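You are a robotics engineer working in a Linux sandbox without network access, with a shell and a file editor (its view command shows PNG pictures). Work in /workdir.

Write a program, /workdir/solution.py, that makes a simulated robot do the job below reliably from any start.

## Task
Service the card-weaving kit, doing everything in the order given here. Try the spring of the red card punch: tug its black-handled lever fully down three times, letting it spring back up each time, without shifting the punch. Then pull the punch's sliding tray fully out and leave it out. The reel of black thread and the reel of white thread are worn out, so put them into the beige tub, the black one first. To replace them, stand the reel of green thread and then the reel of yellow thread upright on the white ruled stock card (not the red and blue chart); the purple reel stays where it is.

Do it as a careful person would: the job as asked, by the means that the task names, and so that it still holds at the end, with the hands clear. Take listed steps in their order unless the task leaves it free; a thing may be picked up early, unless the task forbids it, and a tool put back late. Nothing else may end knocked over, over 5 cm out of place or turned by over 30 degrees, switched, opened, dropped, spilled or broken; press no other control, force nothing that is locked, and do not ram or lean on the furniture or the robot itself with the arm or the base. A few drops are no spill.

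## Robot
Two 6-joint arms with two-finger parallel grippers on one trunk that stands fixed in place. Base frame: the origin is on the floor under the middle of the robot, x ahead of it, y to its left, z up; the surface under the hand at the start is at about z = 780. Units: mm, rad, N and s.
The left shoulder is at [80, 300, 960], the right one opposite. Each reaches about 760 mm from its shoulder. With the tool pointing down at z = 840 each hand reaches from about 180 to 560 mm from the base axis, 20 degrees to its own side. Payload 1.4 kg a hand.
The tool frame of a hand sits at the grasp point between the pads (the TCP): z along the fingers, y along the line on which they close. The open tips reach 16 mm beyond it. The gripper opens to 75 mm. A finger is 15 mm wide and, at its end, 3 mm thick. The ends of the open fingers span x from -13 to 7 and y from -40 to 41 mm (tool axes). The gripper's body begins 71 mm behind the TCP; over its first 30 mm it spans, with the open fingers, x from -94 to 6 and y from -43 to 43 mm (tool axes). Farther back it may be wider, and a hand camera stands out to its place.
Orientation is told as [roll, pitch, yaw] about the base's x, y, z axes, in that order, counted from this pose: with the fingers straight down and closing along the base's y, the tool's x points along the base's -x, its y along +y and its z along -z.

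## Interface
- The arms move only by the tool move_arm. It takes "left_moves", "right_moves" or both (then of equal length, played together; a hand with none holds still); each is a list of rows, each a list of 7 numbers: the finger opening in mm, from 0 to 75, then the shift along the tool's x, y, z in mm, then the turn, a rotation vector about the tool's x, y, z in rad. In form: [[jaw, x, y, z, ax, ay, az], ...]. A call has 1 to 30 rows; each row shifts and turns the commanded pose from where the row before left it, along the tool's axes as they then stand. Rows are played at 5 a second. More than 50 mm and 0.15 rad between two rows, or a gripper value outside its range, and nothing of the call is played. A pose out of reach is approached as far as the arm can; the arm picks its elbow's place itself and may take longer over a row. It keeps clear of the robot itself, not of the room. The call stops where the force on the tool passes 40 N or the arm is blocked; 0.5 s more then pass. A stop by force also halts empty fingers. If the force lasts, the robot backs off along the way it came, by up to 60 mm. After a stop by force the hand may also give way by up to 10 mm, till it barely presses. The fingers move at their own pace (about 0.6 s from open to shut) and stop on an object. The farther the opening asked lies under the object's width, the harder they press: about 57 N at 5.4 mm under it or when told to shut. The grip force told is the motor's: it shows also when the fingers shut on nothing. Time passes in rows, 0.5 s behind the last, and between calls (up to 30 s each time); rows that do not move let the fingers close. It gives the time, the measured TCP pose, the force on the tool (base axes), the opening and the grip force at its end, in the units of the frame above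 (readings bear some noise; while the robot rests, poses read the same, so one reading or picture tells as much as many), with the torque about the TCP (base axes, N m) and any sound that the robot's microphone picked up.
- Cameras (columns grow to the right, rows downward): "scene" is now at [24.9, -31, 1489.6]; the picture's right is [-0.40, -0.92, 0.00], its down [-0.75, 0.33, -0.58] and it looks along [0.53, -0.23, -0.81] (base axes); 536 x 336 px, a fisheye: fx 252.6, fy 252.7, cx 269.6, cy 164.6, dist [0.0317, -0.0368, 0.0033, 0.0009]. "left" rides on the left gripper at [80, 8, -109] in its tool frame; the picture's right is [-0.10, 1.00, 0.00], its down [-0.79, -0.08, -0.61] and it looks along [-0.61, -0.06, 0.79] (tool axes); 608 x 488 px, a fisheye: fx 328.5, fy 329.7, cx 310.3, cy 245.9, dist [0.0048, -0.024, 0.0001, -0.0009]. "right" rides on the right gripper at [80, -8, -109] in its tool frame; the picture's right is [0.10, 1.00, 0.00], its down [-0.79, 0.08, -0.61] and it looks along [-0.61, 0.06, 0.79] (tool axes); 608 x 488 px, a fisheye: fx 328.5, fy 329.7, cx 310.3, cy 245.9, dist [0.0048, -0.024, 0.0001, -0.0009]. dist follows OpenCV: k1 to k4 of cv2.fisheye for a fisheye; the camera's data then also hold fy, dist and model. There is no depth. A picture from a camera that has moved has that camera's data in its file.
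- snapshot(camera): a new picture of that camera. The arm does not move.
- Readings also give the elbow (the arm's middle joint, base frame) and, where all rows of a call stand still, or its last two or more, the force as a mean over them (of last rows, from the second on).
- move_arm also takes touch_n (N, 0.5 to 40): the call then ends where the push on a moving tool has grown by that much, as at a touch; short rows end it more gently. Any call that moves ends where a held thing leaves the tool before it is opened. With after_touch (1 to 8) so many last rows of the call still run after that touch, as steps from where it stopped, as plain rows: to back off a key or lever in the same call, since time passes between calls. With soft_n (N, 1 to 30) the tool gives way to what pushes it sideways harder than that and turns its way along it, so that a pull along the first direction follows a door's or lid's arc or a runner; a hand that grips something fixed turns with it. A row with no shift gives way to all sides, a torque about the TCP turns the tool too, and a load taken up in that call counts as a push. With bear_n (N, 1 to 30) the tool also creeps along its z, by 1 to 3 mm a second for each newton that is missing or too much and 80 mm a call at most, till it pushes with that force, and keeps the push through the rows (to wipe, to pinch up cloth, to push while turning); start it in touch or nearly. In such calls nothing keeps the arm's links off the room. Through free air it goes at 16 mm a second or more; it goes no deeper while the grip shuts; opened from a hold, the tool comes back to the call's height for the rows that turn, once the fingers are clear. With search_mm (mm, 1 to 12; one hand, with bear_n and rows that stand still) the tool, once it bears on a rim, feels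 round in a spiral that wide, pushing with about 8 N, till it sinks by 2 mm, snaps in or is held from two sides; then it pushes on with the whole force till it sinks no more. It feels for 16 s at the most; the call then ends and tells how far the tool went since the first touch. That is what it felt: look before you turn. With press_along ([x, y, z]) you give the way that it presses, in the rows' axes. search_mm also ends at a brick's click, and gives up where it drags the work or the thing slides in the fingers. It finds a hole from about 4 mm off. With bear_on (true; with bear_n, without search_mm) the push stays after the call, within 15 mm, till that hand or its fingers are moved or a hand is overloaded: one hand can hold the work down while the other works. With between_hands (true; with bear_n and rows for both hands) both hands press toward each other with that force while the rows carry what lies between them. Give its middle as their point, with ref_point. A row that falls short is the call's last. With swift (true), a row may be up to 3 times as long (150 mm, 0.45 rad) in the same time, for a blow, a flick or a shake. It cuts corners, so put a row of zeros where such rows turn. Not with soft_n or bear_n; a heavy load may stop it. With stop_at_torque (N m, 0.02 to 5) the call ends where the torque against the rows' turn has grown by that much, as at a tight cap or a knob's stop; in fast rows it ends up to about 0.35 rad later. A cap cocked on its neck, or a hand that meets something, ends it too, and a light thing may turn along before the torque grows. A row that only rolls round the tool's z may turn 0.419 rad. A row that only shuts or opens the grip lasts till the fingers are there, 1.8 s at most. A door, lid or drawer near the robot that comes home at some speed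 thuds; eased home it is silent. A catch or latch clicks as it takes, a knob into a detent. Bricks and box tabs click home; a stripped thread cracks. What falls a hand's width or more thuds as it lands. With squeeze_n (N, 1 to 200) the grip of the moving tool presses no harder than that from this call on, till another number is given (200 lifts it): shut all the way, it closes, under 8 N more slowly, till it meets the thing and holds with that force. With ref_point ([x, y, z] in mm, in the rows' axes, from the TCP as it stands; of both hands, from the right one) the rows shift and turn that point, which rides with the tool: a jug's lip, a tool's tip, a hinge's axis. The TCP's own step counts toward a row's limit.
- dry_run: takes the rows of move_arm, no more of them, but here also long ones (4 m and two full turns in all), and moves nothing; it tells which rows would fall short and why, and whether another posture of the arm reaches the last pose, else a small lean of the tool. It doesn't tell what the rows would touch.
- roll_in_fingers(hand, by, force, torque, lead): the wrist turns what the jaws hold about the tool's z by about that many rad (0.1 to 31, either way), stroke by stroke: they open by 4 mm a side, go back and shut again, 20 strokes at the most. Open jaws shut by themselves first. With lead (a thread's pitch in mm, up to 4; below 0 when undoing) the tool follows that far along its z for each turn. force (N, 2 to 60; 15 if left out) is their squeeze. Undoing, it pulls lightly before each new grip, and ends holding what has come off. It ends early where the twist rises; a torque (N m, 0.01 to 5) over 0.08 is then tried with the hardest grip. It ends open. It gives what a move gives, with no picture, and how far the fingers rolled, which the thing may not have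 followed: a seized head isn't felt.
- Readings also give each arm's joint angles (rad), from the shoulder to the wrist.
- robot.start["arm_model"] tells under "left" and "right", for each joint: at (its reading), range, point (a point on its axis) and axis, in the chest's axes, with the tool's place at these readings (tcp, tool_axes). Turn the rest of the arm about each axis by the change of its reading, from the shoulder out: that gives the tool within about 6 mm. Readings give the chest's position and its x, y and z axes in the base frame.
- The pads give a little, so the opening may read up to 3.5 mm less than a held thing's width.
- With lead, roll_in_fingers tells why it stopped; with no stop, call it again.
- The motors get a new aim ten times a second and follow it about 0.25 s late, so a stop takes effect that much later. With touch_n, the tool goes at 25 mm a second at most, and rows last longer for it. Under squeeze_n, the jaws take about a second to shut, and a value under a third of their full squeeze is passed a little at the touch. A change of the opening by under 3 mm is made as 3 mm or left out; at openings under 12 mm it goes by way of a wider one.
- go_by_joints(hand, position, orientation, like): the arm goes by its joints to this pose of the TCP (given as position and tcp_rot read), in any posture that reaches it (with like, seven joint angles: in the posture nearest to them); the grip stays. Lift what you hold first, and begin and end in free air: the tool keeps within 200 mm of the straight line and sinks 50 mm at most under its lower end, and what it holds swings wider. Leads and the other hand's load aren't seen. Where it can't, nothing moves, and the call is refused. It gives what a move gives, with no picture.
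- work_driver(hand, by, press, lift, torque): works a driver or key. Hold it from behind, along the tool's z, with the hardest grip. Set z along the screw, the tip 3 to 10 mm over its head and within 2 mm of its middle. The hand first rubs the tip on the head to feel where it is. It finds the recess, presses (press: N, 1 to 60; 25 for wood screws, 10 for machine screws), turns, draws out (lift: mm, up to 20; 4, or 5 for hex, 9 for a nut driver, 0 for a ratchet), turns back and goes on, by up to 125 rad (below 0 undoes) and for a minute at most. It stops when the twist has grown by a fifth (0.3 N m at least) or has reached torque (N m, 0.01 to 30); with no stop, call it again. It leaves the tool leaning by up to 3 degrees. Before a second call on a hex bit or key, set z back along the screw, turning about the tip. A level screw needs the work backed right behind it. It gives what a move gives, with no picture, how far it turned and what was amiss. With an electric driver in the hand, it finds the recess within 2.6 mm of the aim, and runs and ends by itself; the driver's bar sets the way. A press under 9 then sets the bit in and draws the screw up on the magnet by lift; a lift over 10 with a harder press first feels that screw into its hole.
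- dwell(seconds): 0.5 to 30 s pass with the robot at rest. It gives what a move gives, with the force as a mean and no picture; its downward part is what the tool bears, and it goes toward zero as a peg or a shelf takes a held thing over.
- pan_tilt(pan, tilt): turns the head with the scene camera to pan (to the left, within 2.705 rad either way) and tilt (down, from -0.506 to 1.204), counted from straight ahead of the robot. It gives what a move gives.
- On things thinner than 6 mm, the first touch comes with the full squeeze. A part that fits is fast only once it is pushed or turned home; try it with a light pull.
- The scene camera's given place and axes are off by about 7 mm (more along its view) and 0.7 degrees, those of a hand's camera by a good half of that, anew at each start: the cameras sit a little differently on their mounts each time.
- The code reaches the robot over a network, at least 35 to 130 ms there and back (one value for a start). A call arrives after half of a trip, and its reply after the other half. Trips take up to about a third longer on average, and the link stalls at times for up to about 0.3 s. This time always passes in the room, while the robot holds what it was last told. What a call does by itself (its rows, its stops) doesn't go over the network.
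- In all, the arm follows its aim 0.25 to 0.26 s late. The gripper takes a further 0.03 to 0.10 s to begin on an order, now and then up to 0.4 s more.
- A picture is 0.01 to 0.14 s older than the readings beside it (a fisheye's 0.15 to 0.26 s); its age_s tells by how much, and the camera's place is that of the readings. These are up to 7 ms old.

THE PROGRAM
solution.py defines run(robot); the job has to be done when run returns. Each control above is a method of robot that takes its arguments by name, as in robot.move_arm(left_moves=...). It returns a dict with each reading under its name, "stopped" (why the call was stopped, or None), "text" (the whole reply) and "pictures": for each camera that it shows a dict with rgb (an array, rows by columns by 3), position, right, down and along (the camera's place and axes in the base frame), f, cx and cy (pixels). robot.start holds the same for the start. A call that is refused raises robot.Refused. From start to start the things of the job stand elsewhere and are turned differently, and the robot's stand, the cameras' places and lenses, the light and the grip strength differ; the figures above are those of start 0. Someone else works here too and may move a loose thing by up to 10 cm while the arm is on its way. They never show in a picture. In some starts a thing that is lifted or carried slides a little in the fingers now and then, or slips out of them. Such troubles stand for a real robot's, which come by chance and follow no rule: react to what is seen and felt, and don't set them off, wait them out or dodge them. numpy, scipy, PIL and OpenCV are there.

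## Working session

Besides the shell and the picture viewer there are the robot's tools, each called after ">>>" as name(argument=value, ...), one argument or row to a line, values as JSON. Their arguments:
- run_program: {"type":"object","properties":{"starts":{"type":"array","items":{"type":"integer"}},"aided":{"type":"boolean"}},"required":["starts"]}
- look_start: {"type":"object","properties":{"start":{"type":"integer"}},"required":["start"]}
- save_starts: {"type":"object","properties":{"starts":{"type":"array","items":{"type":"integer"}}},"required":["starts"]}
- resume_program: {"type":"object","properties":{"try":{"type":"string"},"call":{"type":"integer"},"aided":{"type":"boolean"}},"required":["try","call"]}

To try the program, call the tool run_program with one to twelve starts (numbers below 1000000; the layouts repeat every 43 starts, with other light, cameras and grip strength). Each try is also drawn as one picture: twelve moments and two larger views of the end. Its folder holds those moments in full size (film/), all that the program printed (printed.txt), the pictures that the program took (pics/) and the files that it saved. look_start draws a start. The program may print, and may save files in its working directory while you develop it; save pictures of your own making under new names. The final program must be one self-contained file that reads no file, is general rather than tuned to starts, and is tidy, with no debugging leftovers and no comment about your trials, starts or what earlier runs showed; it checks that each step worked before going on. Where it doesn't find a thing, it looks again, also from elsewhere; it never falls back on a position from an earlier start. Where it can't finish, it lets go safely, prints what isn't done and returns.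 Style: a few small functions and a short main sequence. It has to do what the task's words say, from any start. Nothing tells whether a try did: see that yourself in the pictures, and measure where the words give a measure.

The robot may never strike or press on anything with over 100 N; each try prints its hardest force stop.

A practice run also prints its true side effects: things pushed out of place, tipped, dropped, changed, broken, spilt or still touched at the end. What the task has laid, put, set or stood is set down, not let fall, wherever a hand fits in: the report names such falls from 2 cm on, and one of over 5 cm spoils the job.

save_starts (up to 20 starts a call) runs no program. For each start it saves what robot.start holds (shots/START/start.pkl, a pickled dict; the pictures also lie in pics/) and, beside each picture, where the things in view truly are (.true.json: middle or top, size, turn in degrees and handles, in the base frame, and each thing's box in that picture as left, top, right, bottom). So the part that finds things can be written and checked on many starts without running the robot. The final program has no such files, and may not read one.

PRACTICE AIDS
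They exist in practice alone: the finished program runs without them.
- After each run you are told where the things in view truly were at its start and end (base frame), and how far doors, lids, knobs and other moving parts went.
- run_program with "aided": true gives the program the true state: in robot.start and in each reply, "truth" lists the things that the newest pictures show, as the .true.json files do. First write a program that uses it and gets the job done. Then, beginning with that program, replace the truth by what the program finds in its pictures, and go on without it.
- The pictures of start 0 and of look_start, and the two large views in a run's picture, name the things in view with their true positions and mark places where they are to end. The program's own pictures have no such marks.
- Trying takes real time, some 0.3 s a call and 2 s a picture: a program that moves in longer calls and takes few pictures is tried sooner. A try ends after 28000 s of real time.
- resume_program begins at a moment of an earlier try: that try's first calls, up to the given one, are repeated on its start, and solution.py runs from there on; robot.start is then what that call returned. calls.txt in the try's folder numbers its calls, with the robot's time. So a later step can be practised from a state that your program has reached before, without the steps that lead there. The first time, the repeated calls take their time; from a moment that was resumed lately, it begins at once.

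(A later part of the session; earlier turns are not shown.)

View /workdir/tmp/a.png

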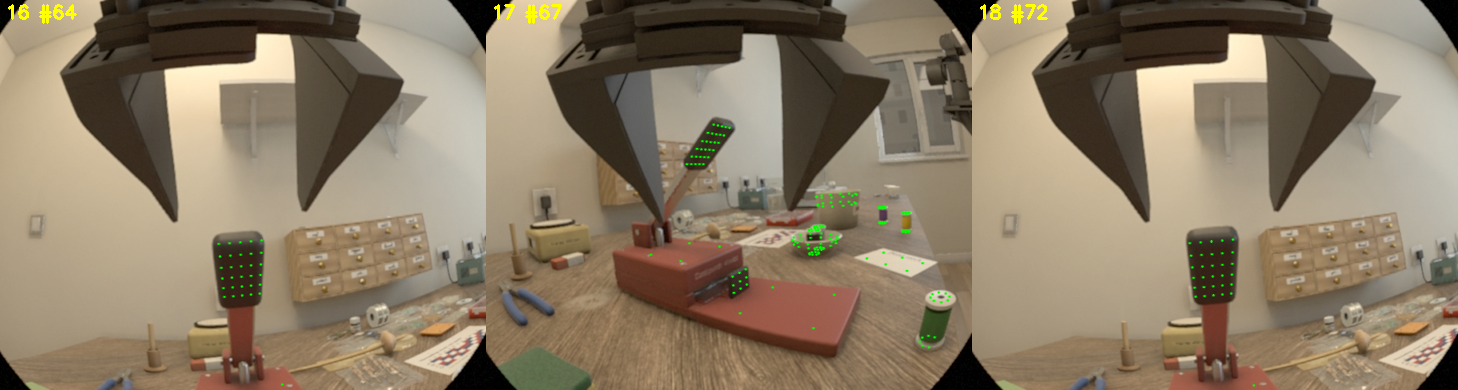

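```bash
cd /workdir && wc -l src/* && cat src/a_geometry.py src/b_shapes.py src/c_camera.py
```

```text
   71 src/a_geometry.py
  102 src/b_shapes.py
  141 src/c_camera.py
  193 src/d_hand.py
  127 src/e_find.py
  299 src/f_bench.py
  265 src/g_job.py
 1198 total
"""Service the card-weaving kit: try the punch, pull its tray, bin two reels and stand two new ones.

The hands calibrate themselves on the grain of the table, find things by fitting their known
shapes to the pictures, and choose every pose by its reach and its clearance. Units: mm, rad, N.
"""
import contextlib
import copy
import itertools

import cv2
import numpy as np
from scipy.spatial.transform import Rotation

TABLE = 780.0
X, Y, Z = np.eye(3)
rad = np.radians


class Failed(Exception):
    """A step that could not be done."""


# ---------------------------------------------------------------- geometry

def rigid(turn=(0, 0, 0), shift=(0, 0, 0)):
    """Poses (..., 4, 4) from rotation vectors and shifts."""
    turn, shift = np.broadcast_arrays(np.asarray(turn, float), np.asarray(shift, float))
    pose = np.zeros(turn.shape[:-1] + (4, 4))
    pose[..., :3, :3] = Rotation.from_rotvec(np.array(turn.reshape(-1, 3))).as_matrix().reshape(turn.shape + (3,))
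    pose[..., :3, 3], pose[..., 3, 3] = shift, 1
    return pose


def about(axis, angle):
    return rigid(np.multiply.outer(angle, axis))


def carry(pose, points):
    """Points (n, 3) of a pose's frame in its parent frame."""
    return points @ pose[..., :3, :3].swapaxes(-1, -2) + pose[..., None, :3, 3]


def place(pose):
    return pose[..., :3, 3]


def between(a, b):
    """Shift and turn from pose a to pose b, in a's axes."""
    step = np.linalg.inv(a) @ b
    return place(step), Rotation.from_matrix(step[..., :3, :3]).as_rotvec()


def length(v):
    return np.sqrt(np.einsum("...i,...i", v, v))


def bearing(v):
    return np.arctan2(v[..., 1], v[..., 0])


def wrap(angle):
    return (angle + np.pi) % (2 * np.pi) - np.pi


def grid(*axes):
    return np.stack(np.meshgrid(*axes, indexing="ij"), -1).reshape(-1, len(axes)).astype(float)


def attitude(yaw, tilt, lean=0.0):
    """Tool axes: fingers down, tilted towards the heading yaw, then leant sideways."""
    return about(Z, yaw) @ about(X, lean) @ about(Y, np.pi - np.asarray(tilt))


# ---------------------------------------------------------------- solid shapes

LEVER_PIVOT, LEVER_UP, HANDLE = (120, 0, 83), rad(40.4), 181.0
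LEVER_TRAVEL = rad(29.3)  # with the tray in
TAB, TRAY_TRAVEL = np.array([-25.0, 0, 33]), 120.0
REELS = ("black", "white", "green", "yellow", "purple")
REEL_RADIUS, REEL_HALF = 14.0, 21.5


def lever_frame(pulled):
    """The lever in the punch's frame, its handle along -x."""
    return rigid(shift=LEVER_PIVOT) @ about(Y, LEVER_UP - np.asarray(pulled))


def outside(excess):
    return length(np.maximum(excess, 0)) + np.minimum(excess.max(-1), 0)


def box_gap(p, middle, half):
    return outside(np.abs(p - middle) - half)


def wall_gap(p, foot, rim, height):
    """Distance to the wall of a round vessel."""
    v, wall = np.stack([length(p[..., :2]) - foot, p[..., 2]], -1), np.array([rim - foot, height])
    return length(v - np.clip(v @ wall / (wall @ wall), 0, 1)[..., None] * wall) - 2


def reel_gap(p):
    return outside(np.stack([length(p[..., :2]) - REEL_RADIUS, np.abs(p[..., 2]) - REEL_HALF], -1))


SOLIDS = {
    "punch": lambda p: np.minimum.reduce([box_gap(p, (0, 0, 7.5), (150, 55, 7.5)),
                                          box_gap(p, (75, 0, 30), (75, 54, 30)),
                                          box_gap(p, (116, 0, 77), (18, 16, 18))]),
    "lever": lambda p: box_gap(p, (-96, 0, 0), (96, 18, 9)),
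    "tray": lambda p: np.minimum(box_gap(p, (0, 0, 0), (3, 17, 14)), box_gap(p, (70, 0, -12), (60, 43, 3))),
    "tub": lambda p: wall_gap(p, 49, 60.5, 94),
    "dish": lambda p: wall_gap(p, 32, 46.5, 32),
    "gripped": lambda p: 2 * reel_gap(p),  # a reel between the open fingers needs only half the room
    **dict.fromkeys(REELS, reel_gap),
}


def gaps(things, poses, balls):
    """Distances (1 + things, n) from a body of balls (x, y, z, radius) at n poses to the table and each thing."""
    points = carry(poses, balls[:, :3]).astype(np.float32)
    found = [points[..., 2] - TABLE]
    for name in things.keys() & SOLIDS.keys():
        local = (points - np.float32(place(things[name]))) @ np.float32(things[name][:3, :3])
        near = length(local) < balls[:, 3] + (100 if name in REELS else 240)
        found.append(np.full(near.shape, 99, np.float32))
        found[-1][near] = SOLIDS[name](local[near])
    return (np.array(found) - np.float32(balls[:, 3])).min(-1)


def crowding(clear, room):
    """The cost of clearances (things, n) that are less than the room wanted."""
    return np.where(clear > 0, (8 * np.maximum(1 - clear / room, 0)) ** 2, np.inf).sum(0)


def without(things, name):
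    return {key: pose for key, pose in things.items() if key != name}


def hand_parts(jaw):
    """Points on the two fingers and the palm, in the tool's frame."""
    z, across, out = np.vstack([grid(np.arange(16, -72, -4), [0, 1], [0, 1]), grid(np.arange(16, -20, -5), [0.5], [0, 1])]).T
    back = np.interp(-z, [-16, 2, 44, 55, 71], [-5, -21, -50, -62, -94])
    thick = np.interp(-z, [-16, 10, 55], [2.5, 7, 23])
    finger = np.c_[6 + (back - 6) * across, jaw / 2 + thick * out, z]
    return finger, finger * [1, -1, 1], grid(np.linspace(-94, 6, 6), np.linspace(-45, 45, 5), [-69, -101])


def hand_balls(jaw):
    """The whole hand, with its camera, stalk and wrist, as balls in the tool's frame."""
    points = np.vstack(hand_parts(jaw))
    stalk = [(x, 0, -112, 7) for x in range(-10, 80, 10)] + [(84, 0, -113, 21)]
    wrist = [(-44, 0, z, 34) for z in range(-110, -250, -30)] + [(-95, 0, -185, 38)]
    return np.vstack([np.c_[points, np.zeros(len(points))], stalk, wrist])


def ring(radius, z, count=12):
    angle = np.arange(count) * 2 * np.pi / count
    return np.c_[radius * np.cos(angle), radius * np.sin(angle), np.full(count, z)]


REEL_BALLS = np.c_[np.vstack([ring(REEL_RADIUS, z) for z in (-REEL_HALF, 0, REEL_HALF)]), np.zeros(36)]


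def staves(foot, rim, height):
    """The wall of a round vessel, as flat pieces."""
    edges = np.stack([ring(foot, 0, 16), ring(rim, height, 16)], 1)
    return list(np.concatenate([edges, np.roll(edges, 1, 0)], 1))


# The corners of the convex pieces with which things block the view.
PIECES = {"tub": staves(50, 62, 95), "dish": staves(33, 47.5, 33), "punch": [grid([0, 150], [-54, 54], [0, 60])],
          **dict.fromkeys(REELS, [REEL_BALLS[:, :3]])}


# ---------------------------------------------------------------- pictures

# Ranges of log brightness, log red/green, log blue/green and log roughness, each counted from the table's.
COLOURS = {
    "smooth": [(-9, 9), (-9, 9), (-9, 9), (-9, -0.75)],
    "white": [(0.55, 3), (-0.22, -0.06), (0.04, 0.26)],
    "grey": [(-0.35, 3), (-0.22, -0.08), (0.06, 0.26)],
    "pale": [(-0.1, 3), (-0.22, 0.02), (-0.04, 0.26)],
    "beige": [(-0.25, 0.9), (-0.2, -0.06), (-0.08, 0.16)],
    "black": [(-4, -0.7), (-0.25, 0.3), (0.0, 0.35)],
    "red": [(-1, 0.8), (0.3, 0.8), (-0.1, 0.25)],
    "green": [(-1.6, 0.6), (-1.2, -0.45), (-0.8, -0.15)],
    "yellow": [(-1, 1), (-0.15, 0.25), (-2.2, -0.8)],
    "purple": [(-1.3, 0.4), (0.12, 0.5), (0.5, 1.3)],
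}


def blur(image, width):
    return cv2.GaussianBlur(image, (0, 0), width)


def camera_pose(picture):
    axes = np.transpose([picture["right"], picture["down"], picture["along"]])
    return rigid(Rotation.from_matrix(axes).as_rotvec(), picture["position"])


class View:
    """A picture with its fisheye lens and its camera's pose."""

    def __init__(self, picture):
        self.rgb, self.pose = np.ascontiguousarray(picture["rgb"]), camera_pose(picture)
        self.focal = np.array([picture["f"], picture.get("fy", picture["f"])], np.float32)
        self.centre = np.array([picture["cx"], picture["cy"]], np.float32)
        self.dist = [float(k) for k in picture.get("dist", (0, 0, 0, 0))]
        self.free, self.depth = np.ones(self.rgb.shape[:2], np.uint8), None

    def pixels(self, points, pose=None):
        """Where points show; far outside the picture if they lie beyond the lens's field."""
        pose = (self.pose if pose is None else pose).astype(np.float32)
        p = (np.asarray(points, np.float32) - place(pose)) @ pose[:3, :3]
        off = np.hypot(p[..., 0], p[..., 1]) + 1e-6
        angle = np.arctan2(off, p[..., 2])
        (k1, k2, k3, k4), a = self.dist, angle * angle
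        bent = np.where(angle < 1.0, angle * (1 + a * (k1 + a * (k2 + a * (k3 + a * k4)))), 9)
        return p[..., :2] * (bent / off)[..., None] * self.focal + self.centre

    def read(self, image, points):
        """An image's values at points (m, n, 3), NaN where they are out of sight."""
        return cv2.remap(image, self.pixels(points), None, cv2.INTER_LINEAR, borderValue=(np.nan,) * 4)

    def paint(self, image, points, value, margin):
        """Fill the outline of a convex body in an image."""
        uv = self.pixels(points)
        uv = uv[length(uv - self.centre) < 2 * self.focal[0]]
        if len(uv) > 2:
            hull = cv2.convexHull(np.round(uv).astype(np.int32))
            cv2.fillConvexPoly(image, hull, value)
            cv2.polylines(image, [hull], True, value, 2 * margin + 1)

    def behind(self, things):
        """A copy of the view that knows how far one can see past the given things."""
        view = copy.copy(self)
        view.depth = np.full(self.free.shape, 1e4, np.float32)
        pieces = [carry(pose, piece) for name, pose in things.items() for piece in PIECES.get(name, ())]
        depths = [length(piece.mean(0) - place(self.pose)) for piece in pieces]
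        for index in np.argsort(depths)[::-1]:
            self.paint(view.depth, pieces[index], depths[index] + 5, 1)
        return view

    def find_tones(self, reach):
        """Take the colours relative to the table's; reach is the distance up to which the view is trusted."""
        logs = np.log(self.rgb.astype(np.float32) + 6)
        grey = logs.mean(2)
        rough = np.log(blur(np.abs(blur(grey, 1.2) - blur(grey, 3)), 2.5) + 0.002)
        tones = np.dstack([grey, logs[..., 0] - logs[..., 1], logs[..., 2] - logs[..., 1], rough])
        tones[self.free == 0] = np.nan
        middle, steps = place(self.pose) + reach / 2 * self.pose[:3, 2], np.linspace(-reach, reach, 80)
        table = self.read(tones, grid(middle[0] + steps, middle[1] + steps, [TABLE])[None])[0]
        self.tones, self.range, self.matches = tones - np.nanmedian(table, 0), reach, {}

    def match(self, colour):
        """How well each pixel fits a colour, from 0 to 1."""
        if colour not in self.matches:
            low, high = np.float32(COLOURS[colour]).T
            tones, margins = self.tones[..., :len(low)], np.float32([0.25, 0.05, 0.07, 0.35])[:len(low)]
            beyond = np.maximum(low - tones, tones - high) / margins
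            self.matches[colour] = np.clip(1 - beyond.max(2), 0, 1)
        return self.matches[colour]

    def find_grain(self):
        """Features of the table's grain, found in a plan view: places, descriptors and camera rays."""
        middle = place(self.pose) + 150 * self.pose[:3, 2]
        steps = np.arange(-320.0, 320)
        plane = grid(middle[0] + steps, middle[1] + steps, [TABLE]).reshape(640, 640, 3)
        grey = np.log(self.rgb.mean(2, dtype=np.float32) + 8)
        seen = self.read(self.free.astype(np.float32), plane) == 1
        seen &= length(plane - place(self.pose)) < 2.8 * (self.pose[2, 3] - TABLE)
        plan = np.nan_to_num(self.read(grey, plane), nan=float(grey.mean()))
        plan = np.clip(128 + 400 * (plan - blur(plan, 12)), 0, 255).astype(np.uint8)
        sift = cv2.SIFT_create(1500, contrastThreshold=0.03, edgeThreshold=20, enable_precise_upscale=True)
        keys = sift.detect(plan, cv2.erode(seen.astype(np.uint8), np.ones((9, 9))))
        keys = [cv2.KeyPoint(*k.pt, k.size, 0, 0, k.octave) for k in {k.pt: k for k in keys}.values()]
        keys, self.marks = sift.compute(plan, keys)
        self.spots = np.array([plane[0, 0] + (k.pt[1], k.pt[0], 0) for k in keys]).reshape(-1, 3)
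        self.rays = (self.spots - place(self.pose)) @ self.pose[:3, :3]


def shared_grain(a, b):
    """Camera rays of up to 40 spots of the table that two views share."""
    if min(len(a.spots), len(b.spots)) < 20:
        return None
    near = (length(a.spots[:, None, :2] - b.spots[None, :, :2]) < 60).astype(np.uint8)
    found = cv2.BFMatcher().knnMatch(a.marks, b.marks, 2, mask=near)
    pairs = np.array([(m[0].queryIdx, m[0].trainIdx) for m in found
                      if len(m) == 2 and m[0].distance < 0.8 * m[1].distance])
    if len(pairs) < 25:
        return None
    _, fits = cv2.findHomography(a.spots[pairs[:, 0], :2], b.spots[pairs[:, 1], :2], cv2.RANSAC, 1.5)
    if fits is None or fits.sum() < 25:
        return None
    pairs = pairs[fits[:, 0] > 0]
    pairs = pairs[::len(pairs) // 40 + 1]
    return a.rays[pairs[:, 0]], b.rays[pairs[:, 1]]


def on_table(pose, rays):
    rays = rays @ pose[:3, :3].T
    return place(pose) + rays * (TABLE - pose[2, 3]) / rays[:, 2:]


def find_fingertip(views, expected):
    """The pixel of an open fingertip: the top of what stays dark in all the views."""
    corner = np.round(expected).astype(int) - 25
    crops = [v.rgb[corner[1]:corner[1] + 60, corner[0]:corner[0] + 50].mean(2) for v in views]
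    grey = cv2.resize(np.percentile(crops, 70, axis=0), None, fx=4, fy=4, interpolation=cv2.INTER_CUBIC)
    dark = grey < (np.percentile(grey, 4) + np.median(grey[:60])) / 2
    _, labels, stats, _ = cv2.connectedComponentsWithStats(dark.astype(np.uint8))
    rows, columns = np.nonzero(labels == 1 + stats[1:, cv2.CC_STAT_AREA].argmax())
    return corner + (np.array([columns[rows < rows.min() + 8].mean(), rows.min()]) + 0.5) / 4 - 0.5
```

```bash
cd /workdir && cat src/d_hand.py src/e_find.py
```

```text
# ---------------------------------------------------------------- arms

JOINTS = [0, 1, 3, 4, 5, 6]
OPEN, TOUCH = 75.0, 6.5
FINGERTIPS = np.array([[4.3, -39.6, 16.0], [4.3, 39.6, 16.0]])
# Likely size of the errors of: joint readings, arm base (turn, shift), tool length, camera mount (turn, shift).
ERROR_SIZES = np.r_[rad([0.8, 0.4, 0.6, 3.5, 3.5, 3.5]), rad([0.3, 0.4, 0.1]), [10, 10, 8], [2, 2, 4],
                    rad([0.3] * 3), [4] * 3]
SAG, BACKLASH = np.r_[0, rad(0.55), np.zeros(19)], rad(0.14)
STIFFNESS = np.array([1e5, 1e5, 1e5, 1.3e4, 1.3e4, 1.3e4])  # of the joints, N mm per rad
FRICTION = np.array([3.5, 11, 6, 5.5, 5.5, 5]) / 1000  # by how much they trail their aim
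LONGEST_LEAD = 0.158  # an aim much farther ahead of a joint counts as a blocked arm


class Hand:
    """One arm: its kinematics, corrected by the errors found from its camera, and its moves."""

    def __init__(self, robot, side):
        start, model = robot.start, robot.start["arm_model"][side]
        chest = rigid(Rotation.from_matrix(np.transpose(start["chest axes"])).as_rotvec(), start["chest position"])
        self.robot, self.side, self.reading, self.slack = robot, side, start, np.zeros(6)
        self.at, self.limits = np.array(model["at"])[JOINTS], np.array(model["range"])[JOINTS]
        self.limits += [0.06, -0.06]
        self.limits[2, 0] = 0.45  # short of the stretched elbow
        self.points = carry(chest, np.array(model["point"])[JOINTS])
        self.axes = np.array(model["axis"])[JOINTS] @ chest[:3, :3].T
        self.tool_at = chest @ rigid(Rotation.from_matrix(np.transpose(model["tool_axes"])).as_rotvec(), model["tcp"])
        self.mount = np.linalg.inv(self.nominal(self.q)) @ camera_pose(start["pictures"][side])
        self.errors, self.aim = SAG, self.q
        self.jaw, self.held, self.load, self.tips = OPEN, None, None, None

    def told(self, name):
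        return np.array(self.reading[f"{self.side}_{name}"])

    @property
    def q(self):
        return self.told("joint angles")[JOINTS] + self.slack

    def links(self, q):
        steps = rigid(self.axes * (q - self.at)[..., None], self.points) @ rigid(shift=-self.points)
        return list(itertools.accumulate(np.moveaxis(steps, -3, 0), np.matmul))

    def nominal(self, q):
        """The tool's pose as the robot reckons it."""
        return self.links(q)[-1] @ self.tool_at

    def base(self):
        return rigid(self.errors[6:9], self.points[0] + self.errors[9:12]) @ rigid(shift=-self.points[0])

    def tool(self, q=None):
        """The tool's true pose."""
        q = self.q if q is None else q
        return self.base() @ self.nominal(q + self.errors[:6]) @ rigid(shift=self.errors[12:15])

    def lens(self):
        """The camera's true pose in the tool's frame."""
        return self.mount @ rigid(self.errors[15:18], self.errors[18:21])

    def heading(self, point):
        return bearing(point - self.points[0])

    def solve(self, poses):
        """Joint readings that give true tool poses (n, 4, 4), and which of them are in reach."""
        goals = np.linalg.inv(self.base()) @ poses @ rigid(shift=-self.errors[12:15])
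        q = np.tile(self.at, (len(goals), 1))
        q[:, 0] = self.axes[0, 2] * self.heading(place(goals))
        q[:, 5] = 0
        for _ in range(16):
            links = np.stack(self.links(q + self.errors[:6]), 1)
            now = links[:, -1] @ self.tool_at
            shift, turn = between(now, goals)
            axes = np.einsum("njab,jb->nja", links[..., :3, :3], self.axes)
            arms = place(now)[:, None] - np.einsum("njab,jb->nja", links[..., :3, :3], self.points) - place(links)
            effect = np.concatenate([np.cross(axes, arms) @ now[:, :3, :3], 200 * axes @ now[:, :3, :3]], 2)
            miss = np.c_[shift, 200 * turn]
            step = np.linalg.solve(effect @ effect.swapaxes(1, 2) + 25 * np.eye(6), effect @ miss[..., None])[..., 0]
            q = np.clip(q + step / np.maximum(1, np.abs(step).max(1, keepdims=True) / 0.4), *self.limits.T)
        return q, length(miss) < 0.5

    def room(self, things, poses):
        """Clearance of the hand, with what it holds, at tool poses."""
        room = gaps(things, poses, hand_balls(self.jaw)).min(0)
        return room if self.load is None else np.minimum(room, gaps(things, poses @ self.load, REEL_BALLS).min(0))

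    def play(self, path, **options):
        """Command a row for each set of joint angles."""
        poses = self.nominal(np.vstack([self.aim, path]))
        rows = np.c_[(np.full(len(path), self.jaw), *between(poses[:-1], poses[1:]))].tolist()
        for first in range(0, len(rows), 30):
            before = self.q
            self.reading = self.robot.move_arm(**{f"{self.side}_moves": rows[first:first + 30]}, **options)
            self.slack[0] = np.clip(self.slack[0] + before[0] - self.q[0], -BACKLASH, BACKLASH)
            if self.reading["stopped"]:
                self.aim = self.q
                raise Failed(f"the {self.side} arm stopped: {self.reading['stopped']}")
        self.aim = np.array(path[-1])

    def settle(self):
        """Forget an aim that the arm is plainly not following; the robot resets it where it falls short."""
        if np.abs(self.aim - self.q).max() > 0.07:
            self.aim = self.q

    def glide(self, way, pace=40.0, **options):
        """Ease through joint waypoints at up to pace mm a row."""
        way = np.vstack([self.aim, way])
        fine = np.vstack([np.linspace(a, b, 10, endpoint=False) for a, b in zip(way, way[1:])] + [way[-1]])
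        poses = self.nominal(fine)
        shift, turn = between(poses[:-1], poses[1:])
        done = np.r_[0, np.cumsum(np.maximum(length(shift), 320 * length(turn)) + 1e-6)]
        count = int(done[-1] / pace) + 3
        stops = np.cumsum(np.minimum(np.minimum(np.arange(count), np.arange(count)[::-1]) + 1, 3))
        self.play(np.transpose([np.interp(stops / stops[-1] * done[-1], done, j) for j in fine.T]), **options)

    def steer(self, pose, within=np.inf):
        """Make a short move to a tool pose, then take up what friction leaves till the hand is within so many mm."""
        q = self.solve(pose[None])[0][0]
        for _ in range(7):
            self.settle()
            self.glide([self.aim + q - self.q], pace=12)
            shift, turn = between(self.tool(), self.tool(q))
            if length(shift) < within and length(turn) < within / 60 or self.borne() > TOUCH:
                break

    def follow(self, path, within):
        """Come down a path, most exactly at its end. Returns whether it got there without bearing on something."""
        for left, pose in zip(range(len(path), 0, -1), path):
            self.steer(pose, within * min(left, 3))
            if self.borne() > TOUCH:
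                return False
        return True

    def haul(self, pose, direction, force):
        """Draw what is gripped along a direction to a pose, with a force vector. Returns how many N it lacked."""
        q = self.solve(pose[None])[0][0]
        levers = place(self.tool(q + 1e-4 * np.eye(6)) - self.tool(q)) / 1e-4
        lead = q - self.q + levers @ force / STIFFNESS + FRICTION * np.tanh((q - self.q) / 0.01)
        self.glide([self.q + np.clip(lead, -LONGEST_LEAD, LONGEST_LEAD)], 12, squeeze_n=max(15, 1.2 * length(force)))
        return place(pose - self.tool()) @ direction / ((levers @ direction) ** 2 / STIFFNESS).sum()

    def borne(self):
        return self.told("wrist_force")[2]

    def grip(self, jaw, force=30):
        """Set the fingers; returns their opening."""
        self.jaw = min(float(jaw), OPEN)
        self.play([self.aim] * 5, squeeze_n=force)
        return self.width()

    def width(self):
        return float(self.told("gripper_width"))

    def check_load(self):
        if self.held and self.width() < 18:
            raise Failed(f"the {self.held} reel has left the fingers")

    def view(self):
        """A picture from the hand at rest."""
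        self.reading = self.robot.dwell(seconds=0.5)
        view = View(self.robot.snapshot(camera=self.side)["pictures"][self.side])
        view.hand, view.q, view.pose = self, self.q, self.tool() @ self.lens()
        for part in hand_parts(self.width()):
            view.paint(view.free, carry(self.tool(), part), 0, 4)
        view.free[int(view.pixels(carry(self.tool(), np.array([[6.0, 0, -72]])))[0, 1]):] = 0
        return view


def calibrate(hand, views, ties):
    """Fit the arm's errors so that its views agree on the table's grain and show the fingertips where they are."""
    own = [v for v in views if v.hand is hand]
    ties = [tie for tie in ties if hand in (tie[0].hand, tie[1].hand)]

    def misfits(scaled):
        hand.errors = SAG + scaled * ERROR_SIZES
        for view, pose in zip(own, hand.tool(np.array([v.q for v in own])) @ hand.lens()):
            view.pose = pose
        parts = [np.zeros((0, 2))]
        for a, b, rays_a, rays_b in ties:
            here, there = on_table(a.pose, rays_a), on_table(b.pose, rays_b)
            spread = 0.008 * (length(here - place(a.pose)) + length(there - place(b.pose)))
            parts.append((here - there)[:, :2] / spread[:, None])
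        tips = [] if hand.tips is None else 2 * (own[0].pixels(FINGERTIPS, hand.lens()) - hand.tips).ravel()
        return np.vstack(parts), np.r_[scaled, tips]

    scaled = (hand.errors - SAG) / ERROR_SIZES
    for outlier in (8, 4, 2, 1, 1, 1):
        apart, rest = misfits(scaled)
        weight = 1 / (1 + (length(apart)[:, None] / outlier) ** 2)
        slopes = [np.r_[(weight * (a - apart)).ravel(), r - rest] / 0.01
                  for a, r in map(misfits, scaled + 0.01 * np.eye(len(scaled)))]
        scaled = scaled - np.linalg.lstsq(np.transpose(slopes), np.r_[(weight * apart).ravel(), rest], rcond=None)[0]
    misfits(scaled)


# ---------------------------------------------------------------- finding things

def outline(half_x, half_y, z, count=5):
    """Points along a rectangle's edges and their outward directions."""
    along = np.linspace(-0.9, 0.9, count)
    points = np.vstack([grid([-1, 1], along, [1]), grid(along, [-1, 1], [1])])
    return points * (half_x, half_y, z), np.trunc(points) * (1, 1, 0)


def rings(*sizes, count=12):
    """Points on circles (radius, z) and their outward directions."""
    return np.vstack([ring(*size, count) for size in sizes]), np.tile(ring(1, 0, count), (len(sizes), 1))


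def reel_pattern(colour, flange="white"):
    ends = np.repeat([Z, -Z], 8, 0)
    face, out = rings((9, REEL_HALF), (9, -REEL_HALF), count=8)
    return [(flange, face, ends), ("brighter", face - 8.2 * out, ends, face - 1.5 * out),
            (colour, *rings((12.3, -12), (12.3, 0), (12.3, 12))),
            ("brighter", face + 6.5 * out, ends, face + 3.5 * out)]


def vessel_pattern(colour, rim, height, *walls):
    lip, out = rings((rim, height), count=48)
    wall, facing = rings(*walls)
    return [(colour, wall - 3 * facing, 0.5 * Z - facing), ("not " + colour, (lip + 6 * out)[::2], -out[::2]),
            (colour, wall, facing + 0.3 * Z), ("rim", lip + 2 * out, Z, lip - 1.5 * out)]


def tub_pattern():
    wall, facing = rings((57, 68), (54, 45))
    smooth = ("smooth", np.vstack([wall - 3 * facing, wall]), np.vstack([0.5 * Z - facing, facing - 0.1 * Z]))
    return vessel_pattern("beige", 62, 95, (60, 85), (57, 62)) + [smooth]


def card_pattern():
    edge, out = outline(63.5, 38, 0)
    return [("white", grid([-45, 0, 45], [-22, 22], [0]), Z), ("not white", edge + 10 * out, Z),
            ("white", edge - 8 * out, Z), ("brighter", edge + 2 * out, Z, edge - 2 * out)]


def punch_pattern():
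    bed, out = outline(75, 55, 15)
    bed, top = bed - 75 * X, outline(71, 52, 60)[0] + 75 * X
    free = out[:, 0] < 1
    return [("red", np.vstack([grid([-125, -50], [-35, 35], [15]), grid([25, 80], [-35, 35], [60])]), Z),
            ("not red", np.vstack([bed + 18 * out, top + 18 * out])[np.r_[free, out[:, 0] > -1]], Z),
            ("red", np.vstack([(bed - 3 * out)[free], top - 3 * out]), Z),
            ("not red", (bed + 2 * out)[free], -out[free] + 0.4 * Z),
            ("not red", (bed + 2 * out - 15 * Z)[free], out[free] + 0.4 * Z),
            ("black", TAB + grid([-3], [-12, 0, 12], [-8, 0, 8]), Z - X)]


# Terms: (what is expected, at which points, facing which way[, points to compare them with]).
PATTERNS = {
    "punch": punch_pattern(),
    "lever": [("black", grid(np.linspace(-184, -128, 6), [-14, -7, 0, 7, 14], [0]), Z - X),
              ("not black", grid([-184, -172, -160], [-24, -21, 21, 24], [0]), Z - X)],
    "tray": [("black", grid([-3], [-13, 0, 13], [-9, 0, 10]), Z - X), ("red", grid([-3], [-26, 26], [-9, 0]), Z - X)],
    "tub": tub_pattern(),
    "dish": vessel_pattern("grey", 47.5, 33, (46, 28), (43, 20)),
    "card": card_pattern(),
    **{name: reel_pattern("grey" if name == "white" else name) for name in REELS},
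    **{"binned " + name: reel_pattern("pale" if name == "white" else name, "pale") for name in REELS},
}


def contrast(kind, outer, inner):
    """How clearly pairs of tones (poses, pairs, 4) show a bright inner side, or a rim that runs along the pairs."""
    if kind == "brighter":
        return np.tanh(2 * np.maximum(inner - outer, 0)[..., 0])
    across, along = (length((inner - other) * (6, 15, 15, 0)) for other in (outer, np.roll(inner, 1, 1)))
    return np.tanh(np.maximum(across - 2 * along, 0))


def agreement(views, poses, kind, points, facing, others=None):
    """How well the views bear out one term of a pattern at each pose, from 0 to 1."""
    total, seen = np.full(len(poses), 0.02), np.full(len(poses), 0.08)
    facing, size = np.broadcast_to(facing, points.shape), length(points).max()
    for view in views:
        offset = place(view.pose) - place(poses)
        near = np.flatnonzero((length(offset) < 2 * view.range) & (size - offset @ view.pose[:3, 2] > 0.6 * length(offset)))
        for part in np.array_split(near, len(near) // 8000 + 1) if len(near) else ():
            eye, here = np.einsum("na,nab->nb", offset[part], poses[part, :3, :3]), carry(poses[part], points)
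            if others is None:
                value = view.read(view.match(kind.split()[-1]), here)
                value = 1 - value if kind.startswith("not") else value
            else:
                value = contrast(kind, view.read(view.tones, here), view.read(view.tones, carry(poses[part], others)))
            distance = length(eye[:, None] - points)
            weight = (eye @ facing.T - (points * facing).sum(1) > 0.25 * distance) & np.isfinite(value)
            if view.depth is not None:
                weight &= distance < view.read(view.depth, here)
            weight = weight / (0.5 + np.square(np.square(distance / view.range)))
            total[part] += (weight * np.nan_to_num(value)).mean(1)
            seen[part] += weight.mean(1)
    return total / seen


def rate(name, views, poses):
    """The poses that best fit a thing's pattern, best first, and their scores; poor ones drop out term by term."""
    terms = np.zeros((len(poses), 0))
    for term in PATTERNS[name]:
        terms = np.c_[terms, agreement(views, poses, *term)]
        scores = np.exp(np.log(terms + 0.1).mean(1)) - 0.1
        best = np.argsort(-scores)[:max(300, len(poses) // 6)]
        poses, terms, scores = poses[best], terms[best], scores[best]
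    return poses, np.minimum(scores, terms.min(1) + 0.3)


def best(name, views, poses):
    poses, scores = rate(name, views, poses)
    return poses[0], scores[0]


def fit(name, views, poses, turn, shift):
    """The best pose near the given ones, and its score; turn and shift are the first steps about the base's axes."""
    dice = np.random.default_rng(0)
    for size in 0.7 ** np.arange(7):
        poses = rate(name, views, poses)[0][:int(40 * size) + 6]
        seeds, steps = poses[np.arange(200) % len(poses)], size * dice.normal(size=(2, 200, 3))
        poses = np.vstack([poses, rigid(steps[0] * turn, place(seeds) + steps[1] * shift) @ rigid(shift=-place(seeds)) @ seeds])
    pose, score = best(name, views, poses)
    mistaken = name in REELS and any(best(other, views, pose[None])[1] > score + 0.01 for other in REELS)
    return pose, 0.0 if mistaken else score
```

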